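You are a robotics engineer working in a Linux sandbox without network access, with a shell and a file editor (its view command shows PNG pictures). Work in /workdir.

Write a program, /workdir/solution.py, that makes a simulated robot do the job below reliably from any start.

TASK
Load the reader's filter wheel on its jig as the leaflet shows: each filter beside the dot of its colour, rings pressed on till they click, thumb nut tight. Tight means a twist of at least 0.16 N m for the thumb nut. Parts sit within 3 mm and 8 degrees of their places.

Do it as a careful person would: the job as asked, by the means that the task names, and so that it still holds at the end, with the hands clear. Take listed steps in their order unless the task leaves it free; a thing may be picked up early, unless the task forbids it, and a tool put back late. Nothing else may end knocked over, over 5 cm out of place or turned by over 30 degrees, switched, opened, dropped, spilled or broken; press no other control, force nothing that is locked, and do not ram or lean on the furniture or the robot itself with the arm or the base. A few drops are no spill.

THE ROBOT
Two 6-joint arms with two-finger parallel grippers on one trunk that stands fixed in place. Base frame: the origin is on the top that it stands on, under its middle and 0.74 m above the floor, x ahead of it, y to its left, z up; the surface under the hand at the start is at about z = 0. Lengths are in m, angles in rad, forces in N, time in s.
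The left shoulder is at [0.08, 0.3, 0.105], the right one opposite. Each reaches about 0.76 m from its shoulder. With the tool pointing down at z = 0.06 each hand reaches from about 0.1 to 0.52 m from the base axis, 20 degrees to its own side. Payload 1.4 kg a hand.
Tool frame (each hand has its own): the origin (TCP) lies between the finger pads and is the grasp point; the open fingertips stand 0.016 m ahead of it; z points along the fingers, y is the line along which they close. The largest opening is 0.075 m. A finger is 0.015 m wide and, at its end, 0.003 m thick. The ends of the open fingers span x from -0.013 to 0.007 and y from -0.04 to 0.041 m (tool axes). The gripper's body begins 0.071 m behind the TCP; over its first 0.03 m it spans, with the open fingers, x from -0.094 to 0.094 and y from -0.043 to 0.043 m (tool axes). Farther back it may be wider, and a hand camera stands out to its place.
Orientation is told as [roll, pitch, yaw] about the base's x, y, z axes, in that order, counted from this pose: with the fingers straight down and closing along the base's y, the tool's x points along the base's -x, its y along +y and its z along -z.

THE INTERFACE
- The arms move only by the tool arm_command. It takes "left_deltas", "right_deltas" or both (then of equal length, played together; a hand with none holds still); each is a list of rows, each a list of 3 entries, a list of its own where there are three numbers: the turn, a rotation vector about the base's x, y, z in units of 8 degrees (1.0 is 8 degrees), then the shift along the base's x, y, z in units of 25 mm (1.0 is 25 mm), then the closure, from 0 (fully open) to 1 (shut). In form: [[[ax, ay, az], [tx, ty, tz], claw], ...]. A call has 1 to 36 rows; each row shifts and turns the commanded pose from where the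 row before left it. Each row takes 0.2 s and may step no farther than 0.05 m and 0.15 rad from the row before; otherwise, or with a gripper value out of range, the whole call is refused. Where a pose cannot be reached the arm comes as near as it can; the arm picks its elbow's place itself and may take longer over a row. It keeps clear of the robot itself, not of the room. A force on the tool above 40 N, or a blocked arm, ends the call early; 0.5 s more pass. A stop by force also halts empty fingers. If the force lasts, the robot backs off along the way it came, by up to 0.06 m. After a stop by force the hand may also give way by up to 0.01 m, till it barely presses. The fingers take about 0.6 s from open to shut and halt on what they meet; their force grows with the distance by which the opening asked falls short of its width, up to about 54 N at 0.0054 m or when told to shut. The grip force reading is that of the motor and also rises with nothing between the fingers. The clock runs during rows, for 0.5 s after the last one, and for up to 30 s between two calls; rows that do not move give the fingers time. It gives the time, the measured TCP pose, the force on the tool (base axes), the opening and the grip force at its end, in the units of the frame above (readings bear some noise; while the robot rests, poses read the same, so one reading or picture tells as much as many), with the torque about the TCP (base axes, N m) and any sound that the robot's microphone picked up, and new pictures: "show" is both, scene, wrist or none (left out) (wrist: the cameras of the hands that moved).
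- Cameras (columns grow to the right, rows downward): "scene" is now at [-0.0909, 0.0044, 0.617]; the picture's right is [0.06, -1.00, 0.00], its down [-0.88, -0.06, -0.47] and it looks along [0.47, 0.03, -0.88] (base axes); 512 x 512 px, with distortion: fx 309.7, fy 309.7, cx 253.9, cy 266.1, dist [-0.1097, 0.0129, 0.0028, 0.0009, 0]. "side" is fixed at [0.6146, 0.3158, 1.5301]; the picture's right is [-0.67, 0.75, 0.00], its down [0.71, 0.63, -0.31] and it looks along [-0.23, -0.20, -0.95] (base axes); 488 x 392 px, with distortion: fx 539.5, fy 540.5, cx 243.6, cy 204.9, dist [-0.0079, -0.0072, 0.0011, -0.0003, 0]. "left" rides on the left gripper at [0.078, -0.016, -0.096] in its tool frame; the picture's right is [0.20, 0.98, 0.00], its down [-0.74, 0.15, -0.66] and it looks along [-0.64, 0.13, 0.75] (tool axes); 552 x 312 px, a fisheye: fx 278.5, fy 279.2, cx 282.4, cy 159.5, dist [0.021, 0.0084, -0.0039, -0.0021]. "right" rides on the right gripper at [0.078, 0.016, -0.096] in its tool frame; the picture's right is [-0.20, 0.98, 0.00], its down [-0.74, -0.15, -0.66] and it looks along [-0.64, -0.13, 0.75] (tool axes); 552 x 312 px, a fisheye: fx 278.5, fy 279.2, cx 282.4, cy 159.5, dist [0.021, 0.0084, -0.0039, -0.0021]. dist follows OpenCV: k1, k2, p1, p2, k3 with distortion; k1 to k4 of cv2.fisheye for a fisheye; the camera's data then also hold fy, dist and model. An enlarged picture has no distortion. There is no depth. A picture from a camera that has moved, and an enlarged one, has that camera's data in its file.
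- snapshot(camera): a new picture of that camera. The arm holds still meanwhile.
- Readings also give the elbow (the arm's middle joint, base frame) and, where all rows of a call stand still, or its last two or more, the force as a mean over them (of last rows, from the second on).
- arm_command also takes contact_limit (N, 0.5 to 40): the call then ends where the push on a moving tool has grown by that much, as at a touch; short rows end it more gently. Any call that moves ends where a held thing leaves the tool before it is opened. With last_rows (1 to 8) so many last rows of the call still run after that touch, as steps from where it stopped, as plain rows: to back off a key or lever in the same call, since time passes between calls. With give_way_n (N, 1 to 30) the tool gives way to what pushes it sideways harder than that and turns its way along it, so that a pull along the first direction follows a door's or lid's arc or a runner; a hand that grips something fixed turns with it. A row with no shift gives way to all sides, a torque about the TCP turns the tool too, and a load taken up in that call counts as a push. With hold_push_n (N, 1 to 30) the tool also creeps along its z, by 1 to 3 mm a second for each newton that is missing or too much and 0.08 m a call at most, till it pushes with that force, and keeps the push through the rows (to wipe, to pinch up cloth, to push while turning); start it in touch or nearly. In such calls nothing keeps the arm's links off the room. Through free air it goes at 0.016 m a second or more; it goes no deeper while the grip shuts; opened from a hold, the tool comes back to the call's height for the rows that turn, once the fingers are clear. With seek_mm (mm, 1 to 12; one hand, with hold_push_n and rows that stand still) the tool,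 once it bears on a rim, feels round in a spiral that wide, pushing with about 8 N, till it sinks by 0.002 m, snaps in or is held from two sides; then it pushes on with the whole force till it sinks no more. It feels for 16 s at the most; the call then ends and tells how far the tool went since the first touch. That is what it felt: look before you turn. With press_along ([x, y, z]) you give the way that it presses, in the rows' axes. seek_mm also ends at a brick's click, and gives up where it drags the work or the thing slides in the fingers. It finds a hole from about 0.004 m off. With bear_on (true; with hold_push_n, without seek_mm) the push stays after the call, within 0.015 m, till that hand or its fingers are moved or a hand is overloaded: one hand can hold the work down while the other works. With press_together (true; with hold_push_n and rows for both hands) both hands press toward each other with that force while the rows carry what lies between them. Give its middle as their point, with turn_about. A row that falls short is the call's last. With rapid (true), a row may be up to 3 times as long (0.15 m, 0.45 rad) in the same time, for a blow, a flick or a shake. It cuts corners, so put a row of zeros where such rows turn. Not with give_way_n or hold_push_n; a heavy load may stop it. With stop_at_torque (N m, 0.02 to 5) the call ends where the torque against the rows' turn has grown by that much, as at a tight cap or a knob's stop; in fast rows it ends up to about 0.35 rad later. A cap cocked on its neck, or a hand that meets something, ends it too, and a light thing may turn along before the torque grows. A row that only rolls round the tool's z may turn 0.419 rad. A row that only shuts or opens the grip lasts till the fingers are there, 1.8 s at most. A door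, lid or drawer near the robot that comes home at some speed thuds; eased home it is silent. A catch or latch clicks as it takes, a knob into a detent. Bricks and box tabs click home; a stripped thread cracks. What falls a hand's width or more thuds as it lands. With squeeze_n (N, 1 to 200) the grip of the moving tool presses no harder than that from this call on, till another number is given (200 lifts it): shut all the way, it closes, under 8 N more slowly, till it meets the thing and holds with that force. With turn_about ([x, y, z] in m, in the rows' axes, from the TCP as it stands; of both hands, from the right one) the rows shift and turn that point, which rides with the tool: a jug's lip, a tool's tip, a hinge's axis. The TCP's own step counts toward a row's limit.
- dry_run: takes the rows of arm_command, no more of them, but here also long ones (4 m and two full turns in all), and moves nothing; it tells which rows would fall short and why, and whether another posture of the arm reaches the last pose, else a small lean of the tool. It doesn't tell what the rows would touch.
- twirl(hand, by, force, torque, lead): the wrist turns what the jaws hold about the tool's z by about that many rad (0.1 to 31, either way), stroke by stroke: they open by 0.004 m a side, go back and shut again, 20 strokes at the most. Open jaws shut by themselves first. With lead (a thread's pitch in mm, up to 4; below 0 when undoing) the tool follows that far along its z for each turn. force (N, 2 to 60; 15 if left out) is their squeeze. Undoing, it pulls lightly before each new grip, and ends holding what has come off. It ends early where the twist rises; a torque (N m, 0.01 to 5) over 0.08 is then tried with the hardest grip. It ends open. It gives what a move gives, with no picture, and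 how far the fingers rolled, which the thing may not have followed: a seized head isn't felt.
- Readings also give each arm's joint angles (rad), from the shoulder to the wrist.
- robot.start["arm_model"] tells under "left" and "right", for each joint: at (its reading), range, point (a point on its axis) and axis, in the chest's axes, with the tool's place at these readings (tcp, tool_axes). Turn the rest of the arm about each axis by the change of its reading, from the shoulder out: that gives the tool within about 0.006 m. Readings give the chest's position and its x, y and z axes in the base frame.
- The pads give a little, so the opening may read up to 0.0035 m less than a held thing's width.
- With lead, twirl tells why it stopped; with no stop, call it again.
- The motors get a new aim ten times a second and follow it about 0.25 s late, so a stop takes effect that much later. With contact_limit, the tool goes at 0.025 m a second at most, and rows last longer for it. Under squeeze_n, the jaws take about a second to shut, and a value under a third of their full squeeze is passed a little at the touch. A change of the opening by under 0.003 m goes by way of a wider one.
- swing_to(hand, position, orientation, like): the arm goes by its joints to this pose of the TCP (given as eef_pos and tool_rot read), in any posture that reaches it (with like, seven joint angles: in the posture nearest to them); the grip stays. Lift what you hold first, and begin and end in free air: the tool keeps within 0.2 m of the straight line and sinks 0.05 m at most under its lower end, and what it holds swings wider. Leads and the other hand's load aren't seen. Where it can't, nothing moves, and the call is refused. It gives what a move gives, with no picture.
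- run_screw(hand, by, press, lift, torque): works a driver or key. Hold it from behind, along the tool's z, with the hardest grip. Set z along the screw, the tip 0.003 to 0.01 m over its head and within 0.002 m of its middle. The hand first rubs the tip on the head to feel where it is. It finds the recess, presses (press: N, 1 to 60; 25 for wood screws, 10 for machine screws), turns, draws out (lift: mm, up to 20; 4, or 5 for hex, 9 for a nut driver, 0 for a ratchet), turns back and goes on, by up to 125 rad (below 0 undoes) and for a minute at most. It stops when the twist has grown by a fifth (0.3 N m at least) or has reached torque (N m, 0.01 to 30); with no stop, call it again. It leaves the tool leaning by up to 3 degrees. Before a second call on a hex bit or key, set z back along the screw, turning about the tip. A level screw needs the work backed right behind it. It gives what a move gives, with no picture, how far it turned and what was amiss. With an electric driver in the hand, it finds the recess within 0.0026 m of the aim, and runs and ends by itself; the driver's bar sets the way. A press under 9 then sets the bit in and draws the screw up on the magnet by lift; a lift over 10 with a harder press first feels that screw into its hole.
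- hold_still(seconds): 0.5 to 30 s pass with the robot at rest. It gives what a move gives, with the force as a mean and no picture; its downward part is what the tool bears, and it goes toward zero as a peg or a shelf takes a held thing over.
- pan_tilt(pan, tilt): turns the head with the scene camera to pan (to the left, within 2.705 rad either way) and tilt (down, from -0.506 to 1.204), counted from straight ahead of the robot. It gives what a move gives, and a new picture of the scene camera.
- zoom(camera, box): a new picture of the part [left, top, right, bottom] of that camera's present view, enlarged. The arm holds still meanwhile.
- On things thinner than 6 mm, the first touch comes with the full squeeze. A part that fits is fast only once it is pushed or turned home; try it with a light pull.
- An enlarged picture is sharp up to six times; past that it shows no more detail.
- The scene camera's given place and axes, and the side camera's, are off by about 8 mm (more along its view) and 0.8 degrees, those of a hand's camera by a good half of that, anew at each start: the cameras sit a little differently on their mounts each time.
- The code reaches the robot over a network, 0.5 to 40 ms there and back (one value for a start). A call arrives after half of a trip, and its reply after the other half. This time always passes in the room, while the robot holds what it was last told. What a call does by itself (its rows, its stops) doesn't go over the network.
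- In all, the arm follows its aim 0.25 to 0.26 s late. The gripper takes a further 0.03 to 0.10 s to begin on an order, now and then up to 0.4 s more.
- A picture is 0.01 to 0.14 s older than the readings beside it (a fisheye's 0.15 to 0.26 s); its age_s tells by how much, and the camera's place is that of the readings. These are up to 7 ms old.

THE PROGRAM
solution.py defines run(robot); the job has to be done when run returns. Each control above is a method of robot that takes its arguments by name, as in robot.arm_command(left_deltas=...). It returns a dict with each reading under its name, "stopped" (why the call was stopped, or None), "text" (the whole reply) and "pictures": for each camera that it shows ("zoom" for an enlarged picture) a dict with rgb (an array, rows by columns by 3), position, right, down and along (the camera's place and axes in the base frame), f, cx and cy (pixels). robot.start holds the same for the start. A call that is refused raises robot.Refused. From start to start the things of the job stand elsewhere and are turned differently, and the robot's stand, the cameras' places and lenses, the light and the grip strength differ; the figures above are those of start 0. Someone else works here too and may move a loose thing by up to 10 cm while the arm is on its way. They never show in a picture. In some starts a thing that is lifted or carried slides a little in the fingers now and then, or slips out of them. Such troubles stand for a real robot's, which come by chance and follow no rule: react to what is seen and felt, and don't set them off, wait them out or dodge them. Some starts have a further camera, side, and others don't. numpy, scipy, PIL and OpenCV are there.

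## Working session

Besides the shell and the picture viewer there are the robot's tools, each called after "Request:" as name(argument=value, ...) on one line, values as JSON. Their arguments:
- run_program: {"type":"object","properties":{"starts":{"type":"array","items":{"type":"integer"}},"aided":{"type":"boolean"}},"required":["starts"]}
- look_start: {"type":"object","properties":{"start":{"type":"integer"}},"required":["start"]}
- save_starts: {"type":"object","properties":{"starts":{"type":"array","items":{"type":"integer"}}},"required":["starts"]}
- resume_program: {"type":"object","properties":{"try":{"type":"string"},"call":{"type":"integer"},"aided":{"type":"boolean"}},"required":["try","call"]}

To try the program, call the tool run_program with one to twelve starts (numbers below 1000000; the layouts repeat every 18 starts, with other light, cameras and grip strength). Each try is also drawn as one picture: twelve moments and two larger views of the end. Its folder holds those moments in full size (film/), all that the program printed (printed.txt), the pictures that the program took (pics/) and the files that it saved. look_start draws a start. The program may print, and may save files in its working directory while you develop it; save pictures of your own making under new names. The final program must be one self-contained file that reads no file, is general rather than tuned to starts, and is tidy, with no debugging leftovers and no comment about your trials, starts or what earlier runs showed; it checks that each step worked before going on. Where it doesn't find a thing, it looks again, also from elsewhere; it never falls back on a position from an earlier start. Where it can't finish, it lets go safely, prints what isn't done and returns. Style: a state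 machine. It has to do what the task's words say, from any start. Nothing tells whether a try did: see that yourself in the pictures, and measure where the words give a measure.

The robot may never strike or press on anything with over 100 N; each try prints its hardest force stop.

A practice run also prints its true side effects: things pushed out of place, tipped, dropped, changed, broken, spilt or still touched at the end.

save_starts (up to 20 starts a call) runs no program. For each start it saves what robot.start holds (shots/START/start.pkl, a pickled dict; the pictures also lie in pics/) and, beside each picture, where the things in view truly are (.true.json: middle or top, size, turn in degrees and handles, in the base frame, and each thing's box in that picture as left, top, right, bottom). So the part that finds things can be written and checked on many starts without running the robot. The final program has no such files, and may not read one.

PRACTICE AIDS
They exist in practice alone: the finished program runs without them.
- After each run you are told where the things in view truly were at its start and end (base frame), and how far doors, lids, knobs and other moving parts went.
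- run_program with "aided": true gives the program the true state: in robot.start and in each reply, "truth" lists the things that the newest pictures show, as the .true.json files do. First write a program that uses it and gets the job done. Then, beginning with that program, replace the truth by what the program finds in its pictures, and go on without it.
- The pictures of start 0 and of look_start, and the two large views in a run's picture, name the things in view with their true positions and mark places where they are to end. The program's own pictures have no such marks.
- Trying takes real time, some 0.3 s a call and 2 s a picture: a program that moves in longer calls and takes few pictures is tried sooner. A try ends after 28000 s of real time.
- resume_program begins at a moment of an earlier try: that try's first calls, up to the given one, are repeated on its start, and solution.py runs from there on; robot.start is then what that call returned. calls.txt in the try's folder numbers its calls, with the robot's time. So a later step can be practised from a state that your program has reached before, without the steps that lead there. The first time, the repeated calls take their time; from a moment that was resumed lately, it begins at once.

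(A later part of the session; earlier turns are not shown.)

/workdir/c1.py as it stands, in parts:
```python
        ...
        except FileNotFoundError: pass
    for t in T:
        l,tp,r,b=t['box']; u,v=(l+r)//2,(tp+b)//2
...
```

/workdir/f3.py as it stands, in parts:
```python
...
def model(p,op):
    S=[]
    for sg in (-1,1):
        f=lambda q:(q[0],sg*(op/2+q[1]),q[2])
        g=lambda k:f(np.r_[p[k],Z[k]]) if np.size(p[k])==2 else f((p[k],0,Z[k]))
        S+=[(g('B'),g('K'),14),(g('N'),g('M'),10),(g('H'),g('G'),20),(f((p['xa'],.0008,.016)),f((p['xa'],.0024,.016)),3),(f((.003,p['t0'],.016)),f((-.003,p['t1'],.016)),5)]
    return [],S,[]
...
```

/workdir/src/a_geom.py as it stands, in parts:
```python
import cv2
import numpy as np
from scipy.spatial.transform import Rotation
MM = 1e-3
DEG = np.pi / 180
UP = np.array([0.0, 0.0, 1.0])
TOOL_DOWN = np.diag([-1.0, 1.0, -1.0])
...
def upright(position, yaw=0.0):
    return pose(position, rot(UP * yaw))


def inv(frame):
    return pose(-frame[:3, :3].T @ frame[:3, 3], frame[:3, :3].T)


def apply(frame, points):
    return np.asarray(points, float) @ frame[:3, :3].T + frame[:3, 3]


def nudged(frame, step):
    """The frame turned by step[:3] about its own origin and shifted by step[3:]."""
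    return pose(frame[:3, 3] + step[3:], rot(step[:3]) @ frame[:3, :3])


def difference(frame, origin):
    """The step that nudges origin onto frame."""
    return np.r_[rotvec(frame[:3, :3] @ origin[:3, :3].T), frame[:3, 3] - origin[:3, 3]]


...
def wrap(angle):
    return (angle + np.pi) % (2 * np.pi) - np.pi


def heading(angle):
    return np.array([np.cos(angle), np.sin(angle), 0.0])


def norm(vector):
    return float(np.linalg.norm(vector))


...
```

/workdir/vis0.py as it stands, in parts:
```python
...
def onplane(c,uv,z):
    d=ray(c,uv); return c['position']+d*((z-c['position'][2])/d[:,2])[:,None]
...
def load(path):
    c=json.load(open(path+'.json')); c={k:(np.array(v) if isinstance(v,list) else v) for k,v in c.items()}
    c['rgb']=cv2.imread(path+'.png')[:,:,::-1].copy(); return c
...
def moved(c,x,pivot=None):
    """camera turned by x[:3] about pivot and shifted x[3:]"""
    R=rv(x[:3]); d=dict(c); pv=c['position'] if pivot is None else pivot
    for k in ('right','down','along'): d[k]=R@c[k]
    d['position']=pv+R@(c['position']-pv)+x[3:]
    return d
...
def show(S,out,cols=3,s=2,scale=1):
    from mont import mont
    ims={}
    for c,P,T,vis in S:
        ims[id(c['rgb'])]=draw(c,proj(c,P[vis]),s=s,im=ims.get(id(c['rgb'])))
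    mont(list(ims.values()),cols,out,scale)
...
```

```bash
cd /workdir && sed -i "s/    for t in T:/    for t in [t for t in T if 'box' in t]:/" c1.py && python3 c1.py
```

```text
0 [0.063, 1.082] job y -0.308 0.35 [('red sample t', [0.268, -0.431, 0.065], [0.022, 0.022, 0.12], -90.0)]
1 [0.087, 1.023] job y -0.306 0.325 []
2 [0.061, 0.984] job y -0.361 0.338 []
3 [0.065, 0.887] job y -0.38 0.408 []
4 [0.009, 0.955] job y -0.368 0.24 []
5 [0.035, 1.009] job y -0.316 0.378 []
6 [0.019, 1.051] job y -0.371 0.389 []
7 [0.063, 0.942] job y -0.362 0.37 []
8 [-0.169, 1.018] job y -0.524 0.21 [('wheel leafle', [0.628, -0.132, 0.133], [0.42, 0.193, 0.265], -89.0)]
9 [0.017, 1.047] job y -0.383 0.329 []
10 [-0.323, 0.976] job y -0.531 0.15 [('wheel leafle', [0.572, -0.095, 0.133], [0.42, 0.193, 0.265], -94.0)]
11 [0.731, 0.925] job y 0.086 0.76 [('rotor leafle', [0.571, -0.29, 0.133], [0.42, 0.193, 0.265], -90.0)]
12 [-0.026, 0.96] job y -0.353 0.338 []
13 [-0.173, 1.002] job y -0.427 0.209 []
14 [-0.019, 1.052] job y -0.363 0.273 []
15 [-0.045, 0.946] job y -0.403 0.22 []
16 [0.031, 0.962] job y -0.37 0.343 []
17 [-0.304, 1.049] job y -0.519 0.181 [('wheel leafle', [0.572, -0.152, 0.133], [0.42, 0.193, 0.265], -93.0)]
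purple filter 17 hue [255. 259. 264. 269. 277.] sat [0.38  0.453 0.473] val [0.296 0.39  0.549]
blue filter 17 hue [214. 215. 216. 217. 218.] sat [0.626 0.647 0.683] val [0.3   0.554 0.65 ]
green filter 17 hue [128. 133. 137. 141. 141.] sat [0.442 0.487 0.515] val [0.295 0.39  0.503]
yellow filter 16 hue [45. 46. 47. 50. 50.] sat [0.719 0.75  0.786] val [0.489 0.611 0.761]
orange filter 17 hue [25. 25. 26. 27. 28.] sat [0.702 0.741 0.772] val [0.416 0.648 0.783]
red filter 18 hue [3. 3. 4. 6. 6.] sat [0.606 0.675 0.714] val [0.451 0.557 0.659]
thumb nut 17 hue [39. 40. 42. 45. 46.] sat [0.62  0.708 0.745] val [0.331 0.393 0.45 ]
table 18 hue [168. 195. 206. 210. 211.] sat [0.047 0.202 0.316] val [0.4   0.455 0.573]
```

```bash
cd /workdir && cat > c2.py <<'E'
from vis0 import *; np.set_printoptions(suppress=True,linewidth=200,precision=3)
cam=np.array([-0.00981944,-0.0058534,-0.00439813,0.00442583,0.00220454,-0.00572121])
c=moved(load('runs/002_start0/pics/001_zoom'),cam)
print(onplane(c,[[43,418],[416,433]],0.002))
for z in (.24,.25,.265): print(z,onplane(c,[[14,87],[474,100]],z))
for s in range(18):
    A={}
    for camn in ('scene','side','left','right'):
        try:
            for t in json.load(open(f'shots/{s}/pics/000_{camn}.true.json'))['things']: A[(t['name'],tuple(t['centre']))]=t
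        except FileNotFoundError: pass
    print(s,[(t['name'],t['centre'][:2],t['yaw']) for t in A.values() if 'leaflet' in t['name']], len(A))
E
python3 c2.py; cat runs/006_start0/printed.txt | tail -30 | cut -c1-400
```

```text
[[ 0.529  0.233  0.002]
 [ 0.535 -0.194  0.002]]
0.24 [[ 0.731  0.249  0.24 ]
 [ 0.743 -0.205  0.24 ]]
0.25 [[ 0.709  0.242  0.25 ]
 [ 0.721 -0.2    0.25 ]]
0.265 [[ 0.676  0.233  0.265]
 [ 0.687 -0.191  0.265]]
0 [] 16
1 [] 16
2 [] 16
3 [] 16
4 [] 16
5 [] 16
6 [] 16
7 [] 16
8 [('wheel leaflet', [0.628, -0.132], -89.0)] 16
9 [] 16
10 [('wheel leaflet', [0.572, -0.095], -94.0)] 16
11 [('rotor leaflet', [0.571, -0.29], -90.0)] 16
12 [] 16
13 [] 16
14 [] 16
15 [] 16
16 [] 16
17 [('wheel leaflet', [0.572, -0.152], -93.0)] 16
left t 1.8 cmd [0.3  0.2  0.12] err mm [0.  0.5 0.2] deg [-0.31  0.01 -0.  ] F [0.0, -1.0, -0.1] None
right t 3.5 cmd [ 0.3  -0.2   0.12] err mm [-0.4 -0.3 -0.8] deg [0.05 0.33 0.17] F [1.7, 0.1, -0.9] None
left t 5.1 cmd [0.3  0.2  0.12] err mm [-0.4  0.4  0. ] deg [-0.2  -0.04 -0.06] F [0.8, 0.4, 0.4] None
zoom left [173, 38, 390, 254] 2.27 times; it has an f, cx and cy of its own (552, 552, 3) 632.4 278.3 313.2 [ 0.643 -0.132 -0.754] [ 0.645 -0.133 -0.753]
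left t 6.9 cmd [0.3  0.2  0.12] err mm [-0.1  0.4  0.6] deg [-0.31  0.01 -0.  ] F [-2.1, 0.9, -0.7] None
zoom left [206, 69, 357, 220] 3.45 times; it has an f, cx and cy of its own (552, 552, 3) 961.4 279.1 332.6 [ 0.643 -0.131 -0.754] [ 0.644 -0.134 -0.753]
left t 8.7 cmd [0.3  0.2  0.12] err mm [-0.1  0.3  0.7] deg [-0.31  0.01 -0.  ] F [-1.0, 0.9, 0.4] None
zoom left [232, 95, 331, 194] 5.43 times; it has an f, cx and cy of its own (552, 552, 3) 1511.5 281.0 360.3 [ 0.643 -0.131 -0.754] [ 0.644 -0.134 -0.753]
right t 10.3 cmd [ 0.3  -0.2   0.12] err mm [-0.8 -0.5 -1.2] deg [0.   0.44 0.17] F [1.7, 0.6, 0.2] None
zoom right [174, 40, 391, 257] 2.28 times; it has an f, cx and cy of its own (552, 552, 3) 633.7 275.7 306.3 [ 0.637  0.13  -0.76 ] [ 0.638  0.132 -0.758]
right t 12.1 cmd [ 0.3  -0.2   0.12] err mm [-1.3 -0.4 -0.5] deg [0.11 0.17 0.17] F [1.8, 1.2, 0.5] None
zoom right [206, 73, 357, 224] 3.46 times; it has an f, cx and cy of its own (552, 552, 3) 963.7 279.3 317.5 [ 0.641  0.132 -0.756] [ 0.642  0.133 -0.755]
right t 13.9 cmd [ 0.3  -0.2   0.12] err mm [-0.6 -0.5 -0.4] deg [0.07 0.28 0.17] F [-1.6, -1.1, -0.3] None
zoom right [233, 97, 332, 197] 5.41 times; it has an f, cx and cy of its own (552, 552, 3) 1507.7 275.1 345.9 [ 0.64   0.132 -0.757] [ 0.64   0.133 -0.756]
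left t 15.3 cmd [0.25 0.13 0.12] err mm [0.  0.2 0.4] deg [ 0.    0.11 -0.11] F [-0.9, 0.9, -0.7] None
right t 18.0 cmd [ 0.25 -0.08  0.15] err mm [-0.2 -0.7 -0.8] deg [-0.19  0.1   0.06] F [1.3, 0.9, 1.4] None
zoom right [271, 178, 356, 263] 6.01 times; it has an f, cx and cy of its own (552, 552, 3) 1673.1 74.9 -111.4 [ 0.132  0.9   -0.415] [ 0.129  0.901 -0.414]
zoom right [190, 142, 449, 312] 1.74 times; it has an f, cx and cy of its own (552, 552, 3) 485.2 184.6 125.3 [ 0.132  0.9   -0.415] [ 0.129  0.901 -0.414]
left t 21.1 cmd [0.25 0.13 0.12] err mm [0.  0.5 0.1] deg [-0.16 -0.16  0.31] F [-0.7, 1.5, -1.5] None
right t 21.9 cmd [ 0.25 -0.08  0.15] err mm [-0.2 -0.8 -0.9] deg [-0.19  0.1   0.06] F [0.9, 0.4, 0.4] None
zoom right [271, 178, 356, 263] 6.01 times; it has an f, cx and cy of its own (552, 552, 3) 1673.1 74.9 -111.4 [ 0.132  0.9   -0.415] [ 0.129  0.901 -0.414]
zoom right [190, 143, 449, 312] 1.74 times; it has an f, cx and cy of its own (552, 552, 3) 485.2 184.6 124.4 [ 0.132  0.9   -0.415] [ 0.129  0.901 -0.414]
left t 25.0 cmd [0.25 0.13 0.12] err mm [ 0.2 -0.3 -0.3] deg [0.23 0.23 0.39] F [1.3, -1.7, 1.2] None
right t 25.7 cmd [ 0.25 -0.08  0.15] err mm [-0.2 -0.8 -0.9] deg [-0.19  0.1   0.06] F [0.9, 0.2, -0.3] None
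zoom right [271, 178, 356, 263] 6.01 times; it has an f, cx and cy of its own (552, 552, 3) 1673.1 74.9 -111.4 [ 0.132  0.9   -0.415] [ 0.129  0.901 -0.414]
zoom right [190, 143, 449, 312] 1.74 times; it has an f, cx and cy of its own (552, 552, 3) 485.2 184.6 124.4 [ 0.132  0.9   -0.415] [ 0.129  0.901 -0.414]
```

```bash
cd /workdir && cat >> src/a_geom.py <<'E'


def skew(vector):
    x, y, z = vector
    return np.array([[0, -z, y], [z, 0, -x], [-y, x, 0]])


def carried(lever):
    """Maps a step (turn, shift) about one point to the same step about a point lever away."""
    out = np.eye(6)
    out[3:, :3] = -skew(lever)
    return out


def turned(rotation):
    """Maps a step (turn, shift) from a frame's own axes to the axes that it is given in."""
    return np.kron(np.eye(2), rotation[:3, :3])


def spread(turn_deg, shift_mm):
    """Standard deviations of a step (turn, shift)."""
    return np.r_[np.broadcast_to(turn_deg, 3) * DEG, np.broadcast_to(shift_mm, 3) * MM]


def raised(frame, height):
    return pose(frame[:3, 3] + UP * height, frame[:3, :3])
E
cat > src/b_shapes.py <<'E'
# ---------------------------------------------------------------- what the things look like

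class Shape:
    """Edges to look for and tubes that hide them, in a thing's own frame. Sizes are given in mm."""

    def __init__(self):
        self.points, self.tangents = np.zeros((0, 3)), np.zeros((0, 3))
        self.walls, self.tubes = [], []

    def _add(self, points, tangents):
        self.points = np.vstack([self.points, points * MM])
        self.tangents = np.vstack([self.tangents, tangents])
        return self

    def circle(self, radius, z, count, at=(0, 0)):
        angle = (np.arange(count) + 0.5) * 2 * np.pi / count
        cos, sin = np.cos(angle), np.sin(angle)
        return self._add(np.c_[at[0] + radius * cos, at[1] + radius * sin, z + 0 * cos], np.c_[-sin, cos, 0 * cos])

    def line(self, start, end, count):
        way = np.subtract(end, start)
        return self._add(start + np.linspace(0.12, 0.88, count)[:, None] * way, np.tile(way / norm(way), (count, 1)))

    def triangle(self, tip, base, half_width, z):
        corners = [(tip, 0, z), (base, half_width, z), (base, -half_width, z)]
        for index in range(3):
            self.line(corners[index], corners[index - 1], 7)
        return self

    def wall(self, radius, low, high):
        """A round wall about the axis, of which the two side lines are seen."""
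        self.walls.append((radius * MM, np.linspace(low, high, 10)[1:-1] * MM))
        return self

    def tube(self, inner, outer, low, high, at=(0, 0)):
        self.tubes.append(np.array([*at, inner, outer, low, high]) * MM)
        return self

    def hides(self, points, eye, margin=-0.2 * MM):
        """Which of the points the tubes, grown by margin, hide from the eye."""
        rays, hidden = eye - points, np.zeros(len(points), bool)
        for x, y, inner, outer, low, high in self.tubes:
            ends = (np.array([[low - margin], [high + margin]]) - points[:, 2]) / rays[:, 2]
            first, last = np.maximum(ends.min(0), 0), np.minimum(ends.max(0), 1)
            start, flat = points[:, :2] - (x, y), rays[:, :2]
            middle = np.clip(-(start * flat).sum(1) / (flat * flat).sum(1), first, last)
            near, one, two = (np.linalg.norm(start + t[:, None] * flat, axis=1) for t in (middle, first, last))
            hidden |= (last > first) & (near < outer + margin) & (np.maximum(one, two) > inner - margin * (inner > 0))
        return hidden

    def outline(self, eye):
        """The edge points that the eye sees, and the edges' directions there."""
        points, tangents = [self.points], [self.tangents]
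        for radius, heights in self.walls:
            opening = np.arccos(min(radius / np.hypot(eye[0], eye[1]), 1))
            for side in (-1, 1):
                points.append(radius * heading(np.arctan2(eye[1], eye[0]) + side * opening) + heights[:, None] * UP)
                tangents.append(np.tile(UP, (len(heights), 1)))
        points, tangents = np.vstack(points), np.vstack(tangents)
        seen = ~self.hides(points, eye)
        return points[seen], tangents[seen]


POCKET_ANGLES = (30 + 60 * np.arange(6)) * DEG
POCKET_RADIUS = 52.15 * MM
DOT_RADIUS = 26.6 * MM


def jig_shape():
    shape = Shape().circle(64.07, 14.3, 110).triangle(69.1, 79.8, 6.4, 8).wall(4, 40, 62).circle(3, 64, 12)
    corners = [(80, 90, 8), (80, -90, 8), (-80, -90, 8), (-80, 90, 8)]
    for index, (x, y, _) in enumerate(corners):
        shape.line(corners[index], corners[index - 1], 30)
        shape.circle(1.7, 10.4, 8, at=(68.7 * np.sign(x), 78.4 * np.sign(y)))
    return shape.tube(0, 64.07, 0, 14.3).tube(0, 7, 0, 37).tube(0, 4, 0, 63)


def wheel_shape():
    shape = Shape().circle(73, 8, 110).circle(73, 0, 110).circle(13.85, 26, 32).circle(7.35, 26, 16)
    shape.triangle(71.4, 60.1, 6.2, 8).tube(7.35, 13.85, 0, 26).tube(69, 73, 0, 8).tube(7.35, 38, 0, 8)
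    for angle in POCKET_ANGLES:
        at = heading(angle)[:2] * POCKET_RADIUS / MM
        shape.circle(5.2, 8, 16, at=heading(angle)[:2] * DOT_RADIUS / MM)
        shape.circle(15.6, 10.9, 24, at).circle(13.85, 10.9, 24, at).circle(9.7, 3, 20, at).circle(9.7, 0, 20, at)
        shape.tube(13.85, 27, 0, 8, at).tube(13.85, 15.6, 0, 10.9, at).tube(9.7, 15.6, 0, 3, at)
    return shape


def filter_shape():
    return Shape().circle(12.45, 16.7, 64).circle(12.45, 0, 64).circle(9.1, 17, 48).wall(12.45, 0, 17).tube(0, 12.45, 0, 16.7)


def ring_shape():
    return Shape().circle(19.45, 14.7, 80).circle(19.45, 0, 80).circle(10.25, 15, 56).wall(19.45, 0, 15).tube(10.25, 19.45, 0, 14.7)


def cover_shape():
    shape = Shape().circle(71, 2, 120).circle(13.9, 17, 48).circle(4.3, 17, 20).circle(13.9, 2, 48)
    return shape.wall(13.9, 2, 17).tube(4.3, 13.9, 0, 17)


def nut_shape():
    return Shape().circle(14.8, 22.7, 64).circle(14.8, 9.5, 64).wall(14.8, 9.5, 22.7).tube(0, 14.8, 9.5, 22.7)


def fingers_shape(opening):
    """The outline of the two fingers as the hand's camera sees it."""
    shape = Shape()
    edges = [((5.5, 3.1, 14.5), (5.3, 7.2, -8), 16), ((-9.2, 0, 13.3), (-30, 0, -14.4), 20),
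             ((5.5, 0.8, 16), (5.5, 2.4, 16), 4), ((3.5, 0, 16), (-2.5, 0, 16), 5)]
    for side in (-1, 1):
        for start, end, count in edges:
            shape.line(*[np.array([x, side * (opening / MM / 2 + y), z]) for x, y, z in (start, end)], count)
    return shape


# A finger's sections from the tip back, in mm: z, lowest x, highest x, thickness.
FINGER_SECTIONS = [(16, -7.5, 5.5, 3), (-12, -28.5, 6, 8.5), (-35, -50, 7, 22), (-56, -88, 8, 35)]


def finger_pieces(opening):
    """The corners of the convex pieces that the fingers are made of, in the tool frame."""
    return [np.array([(x * MM, side * (opening / 2 + y * MM), z * MM)
                      for z, low, high, thickness in pair for x in (low, high) for y in (0, thickness)])
            for side in (-1, 1) for pair in zip(FINGER_SECTIONS, FINGER_SECTIONS[1:])]


@dataclass(frozen=True, eq=False)
class Kind:
    name: str
    shape: Shape
    radius: float               # of the whole thing
    height: float
    face: tuple                 # (height, radius) of the circles by which it is spotted
    sure: float                 # the share of its edges that has to show
    width: float = 0.0          # where the fingers take it
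    bite: float = 0.0           # how far down from its top the fingertips reach
    mark: tuple = None          # (x, z, +1 if light or -1 if dark) of the triangle that gives its direction


JIG = Kind("jig", jig_shape(), 0.12, 0.064, ((0.0143, 0.064),), 0.4, mark=(0.076, 0.008, -1))
WHEEL = Kind("wheel", wheel_shape(), 0.073, 0.026, ((0.006, 0.073),), 0.35, 0.028, 0.012, mark=(0.064, 0.008, 1))
FILTER = Kind("filter", filter_shape(), 0.0125, 0.017, ((0.017, 0.01245), (0.017, 0.0091)), 0.5, 0.025, 0.007)
RING = Kind("ring", ring_shape(), 0.0195, 0.015, ((0.015, 0.01945), (0.015, 0.01025)), 0.5, 0.039, 0.010)
COVER = Kind("cover", cover_shape(), 0.071, 0.017, ((0.002, 0.0705), (0.017, 0.0139)), 0.4, 0.028, 0.011)
NUT = Kind("nut", nut_shape(), 0.015, 0.024, ((0.023, 0.0146),), 0.4, 0.030, 0.012)

HUES = {"red": 4, "orange": 26, "yellow": 47, "green": 137, "blue": 216, "purple": 264}
BRASS_HUE, TURQUOISE_HUE = 42, 187
E
cat > src/c_vision.py <<'E'
# ---------------------------------------------------------------- finding edges in pictures

class View:
    """An enlarged, distortion-free picture and the camera that took it."""

    def __init__(self, picture, camera):
        self.camera = camera
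        self.image = cv2.GaussianBlur(picture["rgb"].astype(np.float32), (0, 0), 0.8)
        self.size = np.array(self.image.shape[1::-1])
        self.f, self.centre = picture["f"], np.array([picture["cx"], picture["cy"]])
        self.covered = np.zeros(self.image.shape[:2], np.uint8)
        self.pose = camera.pose()

    def pixels(self, points):
        local = apply(inv(self.pose), points)
        return self.f * local[..., :2] / np.maximum(local[..., 2:], 1e-3) + self.centre

    def motion(self, points, origin):
        """How the points' pixels move with a step (turn, shift) about origin: n x 2 x 6."""
        local = apply(inv(self.pose), points)
        depth = local[:, 2, None, None]
        slope = np.concatenate([np.tile(np.eye(2), (len(local), 1, 1)), -local[:, :2, None] / depth], axis=2)
        shift = self.f / depth * slope @ self.pose[:3, :3].T
        return np.concatenate([np.cross((points - origin)[:, None], shift), shift], axis=2)

    def cover(self, corners):
        """Marks the convex body with these corners as standing in the way."""
        hull = cv2.convexHull(np.clip(self.pixels(corners), -9000, 9000).astype(np.int32))
        cv2.fillConvexPoly(self.covered, hull, 1)
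        cv2.polylines(self.covered, [hull], True, 1, int(self.f / 70) + 4)

    def shows(self, pixels):
        column, row = np.clip(pixels, 0, self.size - 1).astype(int).T
        return ((pixels > 3) & (pixels < self.size - 4)).all(axis=1) & (self.covered[row, column] == 0)

    def sample(self, pixels):
        pixels = pixels.astype(np.float32)
        return cv2.remap(self.image, pixels[..., 0], pixels[..., 1], cv2.INTER_CUBIC, borderMode=cv2.BORDER_REPLICATE)

    def colour(self, points):
        """The median colour (red, green, blue) at the points, or None if they don't show."""
        pixels = self.pixels(points)
        pixels = pixels[self.shows(pixels)]
        return np.median(self.sample(pixels[None])[0], axis=0) if len(pixels) else None

    def edges_across(self, pixels, normals, reach):
        """The distance along each normal to the likeliest edge within reach, and its contrast."""
        steps = np.arange(-reach - 1, reach + 1.01, 0.5)
        lines = pixels[:, None] + steps[:, None] * normals[:, None]
        along = normals[:, None, ::-1] * (-1.5, 1.5)
        profile = (self.sample(lines - along) + self.sample(lines) + self.sample(lines + along)) / 3
        slope = np.linalg.norm(profile[:, 2:] - profile[:, :-2], axis=2)
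        before, middle, after = slope[:, :-2], slope[:, 1:-1], slope[:, 2:]
        peaks = middle * (middle >= after) * (middle > before) * np.exp(-0.5 * (steps[2:-2] / reach) ** 2)
        best = np.arange(len(pixels)), peaks.argmax(axis=1)
        bend = np.minimum(before[best] - 2 * middle[best] + after[best], -1e-6)
        offset = steps[2:-2][best[1]] + np.clip(0.25 * (before[best] - after[best]) / bend, -0.5, 0.5)
        return offset, middle[best] * (peaks[best] > 0)


def edge_directions(image, faint):
    """Twice the edges' direction as a complex number for each pixel, of length near 1 on a clear edge."""
    across, down = cv2.Sobel(image, -1, 1, 0), cv2.Sobel(image, -1, 0, 1)
    xx, yy, xy = (across * across).sum(2), (down * down).sum(2), (across * down).sum(2)
    return ((xx - yy + 2j * xy) / (xx + yy + faint ** 2)).astype(np.complex64)


def hue_and_saturation(colour):
    hue, saturation, _ = cv2.cvtColor(np.float32([[colour]]) / 255, cv2.COLOR_RGB2HSV)[0, 0]
    return hue, saturation


def hue_gap(one, two):
    return abs((one - two + 180) % 360 - 180)


@dataclass
class Match:
    pose: np.ndarray            # the thing's pose by this picture alone
    noise: np.ndarray           # its covariance
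    share: float                # of the edge points in view, those that lie on an edge
    count: int                  # how many those are


class Matcher:
    """Fits a shape's edges to a view, starting from a guessed pose and the guess's covariance."""

    COARSE = 4

    def __init__(self, view, shape, guess, doubt, hidden=None):
        self.view, self.shape, self.guess, self.doubt, self.hidden = view, shape, guess, doubt, hidden

    def outline(self, frame, clipped=True):
        """Pixels, normals and pixel motion of the edge points that should show."""
        view = self.view
        points, tangents = self.shape.outline(apply(inv(frame), view.pose[:3, 3]))
        points, tangents = apply(frame, points), tangents @ frame[:3, :3].T
        keep = view.shows(view.pixels(points)) if clipped else np.ones(len(points), bool)
        if self.hidden is not None:
            keep &= ~self.hidden(points)
        points, tangents = points[keep], tangents[keep]
        motion = view.motion(points, frame[:3, 3])
        along = np.einsum("nij,nj->ni", motion[:, :, 3:], tangents)
        normals = along[:, ::-1] * (-1, 1) / np.linalg.norm(along, axis=1, keepdims=True)
        return view.pixels(points), normals, motion

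    def variants(self):
        """The guess, bent in the two ways that its doubt changes the outline most, shifts aside."""
        _, normals, motion = self.outline(self.guess)
        if len(normals) < 12:
            return []
        root = np.linalg.cholesky(self.doubt)
        effect = np.einsum("ni,nij->nj", normals, motion) @ root
        effect -= normals @ np.linalg.lstsq(normals, effect, rcond=None)[0]
        _, sizes, ways = np.linalg.svd(effect / np.sqrt(len(normals)), full_matrices=False)
        counts = np.minimum((2.5 * sizes[:2] / 5 + 0.4).astype(int), (4, 2))
        amounts = [np.linspace(-2.5, 2.5, 2 * count + 3)[1:-1] for count in counts]
        return [nudged(self.guess, root @ (a * ways[0] + b * ways[1])) for a in amounts[0] for b in amounts[1]]

    def candidates(self):
        """Poses near the guess whose outline lies best on the picture's edges, the best first."""
        view, step = self.view, self.COARSE
        small = cv2.resize(view.image, None, fx=1 / step, fy=1 / step, interpolation=cv2.INTER_AREA)
        field = edge_directions(cv2.GaussianBlur(small, (0, 0), 0.7), 50) * (view.covered[::step, ::step] == 0)
        found = []
        for frame in self.variants():
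            pixels, normals, motion = self.outline(frame)
            if len(pixels) < 12:
                continue
            middle = motion.mean(axis=0)
            scatter = middle @ self.doubt @ middle.T + np.eye(2)
            reach = int(min(3.5 * np.sqrt(scatter.diagonal().max()), 220) / step) + 1
            padded = np.pad(field, reach)
            score = np.zeros((2 * reach + 1,) * 2, np.float32)
            for (column, row), turn in zip((pixels / step).astype(int), (normals @ (1, -1j)) ** 2):
                score += (padded[row:row + len(score), column:column + len(score)] * np.complex64(turn)).real
            shifts = np.stack(np.meshgrid(*[np.arange(-reach, reach + 1) * step] * 2), axis=-1)
            score = score / len(pixels) - 0.006 * (shifts @ np.linalg.inv(scatter) * shifts).sum(-1)
            best = np.unravel_index(score.argmax(), score.shape)
            found.append((score[best], nudged(frame, self.doubt @ middle.T @ np.linalg.solve(scatter, shifts[best]))))
        return [frame for _, frame in sorted(found, key=lambda entry: -entry[0])[:3]]

    def refine(self, frame):
        stiffness = np.linalg.inv(self.doubt)
        for reach in (9, 6, 4, 3, 2, 2):
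            pixels, normals, motion = self.outline(frame)
            if len(pixels) < 12:
                return None
            offset, contrast = self.view.edges_across(pixels, normals, reach)
            effect = np.einsum("ni,nij->nj", normals, motion)
            trust = np.clip((contrast - 1) / 8, 0, 1) * min(1, 60 / len(pixels))
            away, step = difference(frame, self.guess), np.zeros(6)
            for scale in np.array([0.6, 0.35, 0.25, 0.25]) * reach:
                weight = trust / (1 + ((offset - effect @ step) / scale) ** 2) ** 2 / max(0.4, scale / 2) ** 2
                information, pull = effect.T @ (effect * weight[:, None]), effect.T @ (weight * offset)
                step = np.linalg.solve(information + stiffness, pull - stiffness @ away)
            frame = nudged(frame, step)
        noise = np.linalg.inv(information + np.diag(spread(30, 200) ** -2.0))
        on_edge = (np.abs(offset - effect @ step) < 1) & (contrast > 2.5)
        return frame, noise, noise @ (pull - information @ step), on_edge

    def best(self):
        fits = [fit for fit in map(self.refine, self.candidates()) if fit is not None]
        if not fits:
            return None
        frame, noise, rest, on_edge = max(fits, key=lambda fit: fit[3].mean())
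        return Match(frame, rest, noise, on_edge.mean(), int(on_edge.sum()))


# ---------------------------------------------------------------- spotting things on the table

def spots(view, kind, middle, reach):
    """The places within reach of middle where the kind's circles show, the clearest first."""
    cell = 2 * MM if kind.radius > 0.05 else MM
    ticks = np.arange(-reach, reach, cell)
    grid = np.stack(np.meshgrid(middle[0] + ticks, middle[1] + ticks), axis=-1)
    blur = 0.4 * cell * view.f / norm(view.pose[:3, 3] - [*middle[:2], 0])
    image = cv2.GaussianBlur(view.image, (0, 0), blur)
    score = 0
    for height, radius in kind.face:
        pixels = view.pixels(np.dstack([grid, np.full(grid.shape[:2], height)])).astype(np.float32)
        from_above = cv2.remap(image, pixels[..., 0], pixels[..., 1], cv2.INTER_LINEAR, borderMode=cv2.BORDER_REPLICATE)
        field = edge_directions(from_above, 35) * view.shows(pixels.reshape(-1, 2)).reshape(grid.shape[:2])
        span = np.arange(-int(radius / cell) - 2, int(radius / cell) + 3)
        place = span + 1j * span[:, None]
        band = np.exp(-0.5 * ((np.abs(place) - radius / cell) / 0.6) ** 2)
        kernel = band / band.sum() * np.exp(2j * np.angle(place)) / len(kind.face)
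        for part in (np.real, np.imag):
            score = score + cv2.filter2D(part(field).copy(), -1, part(kernel), borderType=cv2.BORDER_CONSTANT)
    peaks = (score == cv2.dilate(score, np.ones((21, 21)))) & (score > 0.3)
    return grid[peaks][np.argsort(-score[peaks])][:16]


def direction(view, kind, place):
    """The yaw of a marked thing at place: its edges give it up to symmetry, its triangle decides."""
    x, z, sign = kind.mark
    yaws = np.arange(0, 360, 2) * DEG
    fit = np.zeros(len(yaws))
    for index, yaw in enumerate(yaws):
        frame = upright([*place, 0], yaw)
        pixels, normals, _ = Matcher(view, kind.shape, frame, None).outline(frame)
        if len(pixels):
            fit[index] = np.minimum(view.edges_across(pixels, normals, 2)[1], 10).mean()
    light = view.sample(view.pixels([[[*place, z] + x * heading(yaw) for yaw in yaws]]))[0].min(axis=1)
    fit = (fit - fit.min()) / (np.ptp(fit) + 1e-9)
    return yaws[np.argmax(fit + np.clip(sign * (light - np.median(light)) / 60, -1, 1))]


def ring_of_points(frame, radius, height):
    return apply(frame, [radius * heading(angle) + UP * height for angle in np.arange(24) * 15 * DEG])


def colour_name(view, kind, frame):
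    """The colour of a filter at frame, "" for another kind that looks right, None for what does not."""
    radius, height = {FILTER: (0.006, 0.016), RING: (0.015, 0.015), NUT: (0.007, 0.024),
                      COVER: (0.009, 0.017), WHEEL: (0.035, 0.008), JIG: (0.045, 0.0143)}[kind]
    colour = view.colour(ring_of_points(frame, radius, height))
    if colour is None:
        return None
    hue, saturation = hue_and_saturation(colour)
    if kind is FILTER:
        name = min(HUES, key=lambda name: hue_gap(hue, HUES[name]))
        least = 0.28 if name in ("green", "purple") else 0.47
        return name if saturation > least and hue_gap(hue, HUES[name]) < 25 else None
    around = view.colour(ring_of_points(frame, kind.radius + 0.012, 0))
    lightness = colour.mean() / (around.mean() if around is not None else 110)
    right = {RING: saturation < 0.25 and lightness > 0.95, JIG: saturation < 0.25 and lightness > 0.7,
             WHEEL: lightness < 0.7, NUT: saturation > 0.45 and hue_gap(hue, BRASS_HUE) < 14,
             COVER: saturation > 0.22 and hue_gap(hue, TURQUOISE_HUE) < 16}[kind]
    return "" if right else None
E
python3 - <<'E'
import re
s=open('/workdir/src/c_vision.py').read()
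s=s.replace('''    pose: np.ndarray            # the thing's pose by this picture alone
    noise: np.ndarray           # its covariance
''','''    pose: np.ndarray            # the best pose by the picture and the guess
    rest: np.ndarray            # the further step to the best pose by the picture alone
    noise: np.ndarray           # the covariance of the latter
''')
open('/workdir/src/c_vision.py','w').write(s)
s=open('/workdir/src/a_geom.py').read()
s=s.replace('import cv2\n','from dataclasses import dataclass\n\nimport cv2\n',1)
open('/workdir/src/a_geom.py','w').write(s)
E
cat > src/d_belief.py <<'E'
# ---------------------------------------------------------------- the estimate of where everything is

class Belief:
    """One Gaussian over the errors of the arms, the cameras and the things (a Kalman filter)."""

    def __init__(self):
        self.mean, self.cov = np.zeros(0), np.zeros((0, 0))

    def add(self, sigma):
        block = slice(len(self.mean), len(self.mean) + len(sigma))
        self.mean, self.cov = np.pad(self.mean, (0, len(sigma))), np.pad(self.cov, (0, len(sigma)))
        self.fade(block, 0, sigma)
        return block

    def fade(self, block, kept, sigma):
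        """Keeps only the share kept of what is known of the block; the rest is as unsure as sigma."""
        self.mean[block] *= kept
        self.cov[block] *= kept
        self.cov[:, block] *= kept
        self.widen(block, sigma * np.sqrt(1 - kept ** 2))

    def widen(self, block, sigma):
        self.cov[block, block] += np.diag(sigma ** 2)

    def surprise(self, effect, miss, noise):
        return miss @ np.linalg.solve(effect @ self.cov @ effect.T + noise, miss)

    def update(self, effect, miss, noise):
        shared = effect @ self.cov
        gain = np.linalg.solve(shared @ effect.T + noise, shared).T
        self.mean += gain @ miss
        self.cov -= gain @ shared
        self.cov = (self.cov + self.cov.T) / 2


class Body:
    """Something with an uncertain pose on its parent: a camera, a part, the jig."""

    def __init__(self, belief, parent, anchor, sigma):
        self.belief, self.parent, self.anchor = belief, parent, anchor
        self.block = belief.add(sigma)

    def attach(self, parent, anchor, sigma):
        self.parent, self.anchor = parent, anchor
        self.belief.fade(self.block, 0, sigma)

    def local(self):
        return nudged(self.anchor, self.belief.mean[self.block])

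    def base(self):
        return np.eye(4) if self.parent is None else self.parent.pose()

    def pose(self):
        return self.base() @ self.local()

    def place(self):
        return self.pose()[:3, 3]

    def effect(self, point):
        """How the belief's errors move this body, as a step (turn, shift) about point."""
        out = np.zeros((6, len(self.belief.mean))) if self.parent is None else self.parent.effect(point)
        out[:, self.block] = carried(point - self.place()) @ turned(self.base())
        return out


class Thing(Body):
    def __init__(self, belief, kind, colour, anchor, sigma):
        super().__init__(belief, None, anchor, sigma)
        self.kind, self.colour = kind, colour

    @property
    def name(self):
        return f"{self.colour} {self.kind.name}".strip()
E
cat > src/e_arm.py <<'E'
# ---------------------------------------------------------------- the arms

class Chain:
    """An arm's kinematics, for many postures at once."""

    def __init__(self, model, chest):
        self.used = [index for index, (low, high) in enumerate(model["range"]) if high > low]
        self.rest = np.array(model["at"])[self.used]
        self.low, self.high = np.array(model["range"])[self.used].T
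        self.points = np.array(model["point"])[self.used] + chest
        self.axes = np.array(model["axis"])[self.used]
        self.axes /= np.linalg.norm(self.axes, axis=1, keepdims=True)
        self.tool = pose(np.add(model["tcp"], chest), Rotation.from_matrix(np.transpose(model["tool_axes"])).as_matrix())
        self.foot = self.points[0] * (1, 1, 0)

    def forward(self, joints):
        """Tool poses (n x 4 x 4) and the tool's step (turn, shift) for each joint (n x 6 x 6)."""
        frames, axes, points = np.tile(np.eye(4), (len(joints), 1, 1)), [], []
        for axis, point, angle in zip(self.axes, self.points, (joints - self.rest).T[..., None, None]):
            axes.append(frames[:, :3, :3] @ axis)
            points.append(frames[:, :3, :3] @ point + frames[:, :3, 3])
            link, cross = np.tile(np.eye(4), (len(joints), 1, 1)), skew(axis)
            link[:, :3, :3] += np.sin(angle) * cross + (1 - np.cos(angle)) * (cross @ cross)
            link[:, :3, 3] = point - link[:, :3, :3] @ point
            frames = frames @ link
        frames, axes, points = frames @ self.tool, np.stack(axes, 1), np.stack(points, 1)
        return frames, np.concatenate([axes, np.cross(axes, frames[:, None, :3, 3] - points)], 2).transpose(0, 2, 1)

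    def azimuth(self, places):
        way = np.asarray(places) - self.foot
        return np.arctan2(way[..., 1], way[..., 0])

    def inverse(self, goals, margin, turn_weight=0.2):
        """Joint angles, margin within their range, that come nearest to the goals, and the misses in m."""
        joints = np.tile(self.rest, (len(goals), 1))
        joints[:, 0] = self.azimuth(goals[:, :3, 3]) * self.axes[0, 2]
        joints[:, 5] = wrap(np.arctan2(-goals[:, 0, 1], goals[:, 1, 1]) - self.azimuth(goals[:, :3, 3])) * self.axes[5, 2]
        low, high, weight = self.low + margin, self.high - margin, np.r_[[turn_weight] * 3, 1, 1, 1]
        for _ in range(18):
            joints = np.clip(joints, low, high)
            frames, effect = self.forward(joints)
            turn = Rotation.from_matrix(goals[:, :3, :3] @ frames[:, :3, :3].transpose(0, 2, 1)).as_rotvec()
            miss, effect = np.c_[turn, goals[:, :3, 3] - frames[:, :3, 3]] * weight, effect * weight[:, None]
            step = self._descend(effect, miss)
            free = ~((joints <= low) & (step < 0) | (joints >= high) & (step > 0))
            step = self._descend(effect * free[:, None], miss)
            joints = joints + step * np.minimum(1, 0.5 / (np.abs(step).max(1, keepdims=True) + 1e-12))
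        return np.clip(joints, low, high), np.linalg.norm(miss, axis=1)

    @staticmethod
    def _descend(effect, miss):
        across = effect.transpose(0, 2, 1)
        return np.linalg.solve(across @ effect + 1e-6 * np.eye(6), across @ miss[..., None])[..., 0]


class Arm:
    """One arm. Its poses are where the tool is believed to be, which is not where the motors read it."""

    # Joint offsets, the sag of the four joints that bear weight, and the lean and shift of the foot.
    MODEL_DOUBT = np.r_[[1.8 * DEG] * 6, [1.2 * DEG] * 4, [0.3 * DEG] * 2, [4 * MM] * 3]
    LOCAL_DOUBT = spread(0.3, 0.8)
    CAMERA_PLACE = np.array([0.078, -0.016, -0.096])

    def __init__(self, robot, side, belief):
        self.robot, self.side, self.belief = robot, side, belief
        self.chain = Chain(robot.start["arm_model"][side], np.array(robot.start["chest position"]))
        self.block, self.local = belief.add(self.MODEL_DOUBT), belief.add(self.LOCAL_DOUBT)
        self.reading, self.closure = None, 0.0
        self.take(robot.start)
        self.lens = robot.start["pictures"][side]
        mount = pose(self.CAMERA_PLACE * (1, 1 if side == "left" else -1, 1),
                     self.reading[:3, :3].T @ camera_pose(self.lens)[:3, :3])
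        self.camera = Body(belief, self, mount, spread(0.5, 4))

    def take(self, reply):
        """Takes over the readings of a reply."""
        reading = pose(reply[f"{self.side}_eef_pos"],
                       Rotation.from_euler("xyz", reply[f"{self.side}_tool_rot"]).as_matrix() @ TOOL_DOWN)
        if self.reading is not None:
            step = difference(reading, self.reading)
            way = norm(step[3:]) + 0.15 * norm(step[:3])
            if way > 0.2 * MM:
                self.belief.fade(self.local, 0.96 * np.exp(-way / 0.25), self.LOCAL_DOUBT)
        self.reading, self.joints = reading, np.array(reply[f"{self.side}_joint angles"])[self.chain.used]
        self.opening, self.force = reply[f"{self.side}_opening"], np.array(reply[f"{self.side}_wrist_force"])
        self.basis = self._basis(self.joints[None])[0]
        return reply

    def _basis(self, joints):
        """How the model's errors move the tool in each posture: n x 6 x errors."""
        frames, effect = self.chain.forward(joints)
        lever = frames[:, :3, :3] @ (-0.044, 0, -0.13)
        load = -(effect[:, 5] + effect[:, 0] * lever[:, 1:2] - effect[:, 1] * lever[:, 0:1]) / 0.3
        foot = np.array([carried(frame[:3, 3] - self.chain.foot) for frame in frames])[:, :, [0, 1, 3, 4, 5]]
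        return np.concatenate([effect, (effect * load[:, None])[:, :, 1:5], foot], axis=2)

    def pose(self):
        return nudged(self.reading, self.basis @ self.belief.mean[self.block] + self.belief.mean[self.local])

    def place(self):
        return self.pose()[:3, 3]

    def effect(self, point):
        out, lever = np.zeros((6, len(self.belief.mean))), carried(point - self.place())
        out[:, self.block], out[:, self.local] = lever @ self.basis, lever
        return out

    def readings_for(self, goals, rounds=2):
        """What the motors have to read for the tool to be at the goals."""
        goals = readings = np.array(goals)
        for _ in range(rounds):
            joints = self.chain.inverse(readings, -0.2)[0]
            error = self._basis(joints) @ self.belief.mean[self.block] + self.belief.mean[self.local]
            readings = goals.copy()
            readings[:, :3, :3] = Rotation.from_rotvec(-error[:, :3]).as_matrix() @ goals[:, :3, :3]
            readings[:, :3, 3] -= error[:, 3:]
        return readings

    def reaches(self, goals, margin):
        return self.chain.inverse(self.readings_for(goals, 1), margin)[1] < 0.3 * MM

    def rows(self, readings, stride):
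        """Rows that lead from the present reading through the readings, stride at most at a time."""
        rows, last = [], self.reading
        for reading in readings:
            step = difference(reading, last)
            count = int(max(norm(step[3:]) / stride, norm(step[:3]) / min(0.14, 6 * stride))) + 1
            rows += [self.row(step / count)] * count
            last = reading
        return rows

    def row(self, step=np.zeros(6)):
        return [(step[:3] / (8 * DEG)).tolist(), (step[3:] / 0.025).tolist(), self.closure]

    def send(self, rows, **options):
        """Plays the rows; returns the last reply."""
        for first in range(0, len(rows), 36):
            reply = self.take(self.robot.arm_command(
                **{f"{self.side}_deltas": rows[first:first + 36]}, show="none", **options))
            if reply["stopped"] or fell_short(reply):
                break
        return reply

    def move(self, goal, stride=0.02, **options):
        """Moves the tool to the goal in a straight line."""
        return self.send(self.rows(self.readings_for([goal]), stride) + [self.row()], **options)

    def set_opening(self, opening, **options):
        self.closure = float(np.clip(1 - opening / 0.075, 0, 1))
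        return self.send([self.row()] * 2, **options)


def fell_short(reply):
    return any("out of reach" in key for key in reply)


def camera_pose(picture):
    axes = np.transpose([picture["right"], picture["down"], picture["along"]])
    return pose(picture["position"], Rotation.from_matrix(axes).as_matrix())


def lens_pixel(lens, point):
    """Where a point, given in the camera's frame, shows in its plain picture."""
    flat, depth = point[:2], max(point[2], 1e-3)
    k = lens.get("dist", np.zeros(5))
    if lens.get("model") == "fisheye":
        angle = np.arctan2(norm(flat), depth)
        flat = flat / (norm(flat) + 1e-9) * angle * np.polyval([*k[::-1], 1], angle ** 2)
    else:
        flat = flat / depth * np.polyval([k[1], k[0], 1], min(norm(flat / depth) ** 2, 2))
    return lens["f"] * flat + (lens["cx"], lens["cy"])
E
```

```text
(no output)
```

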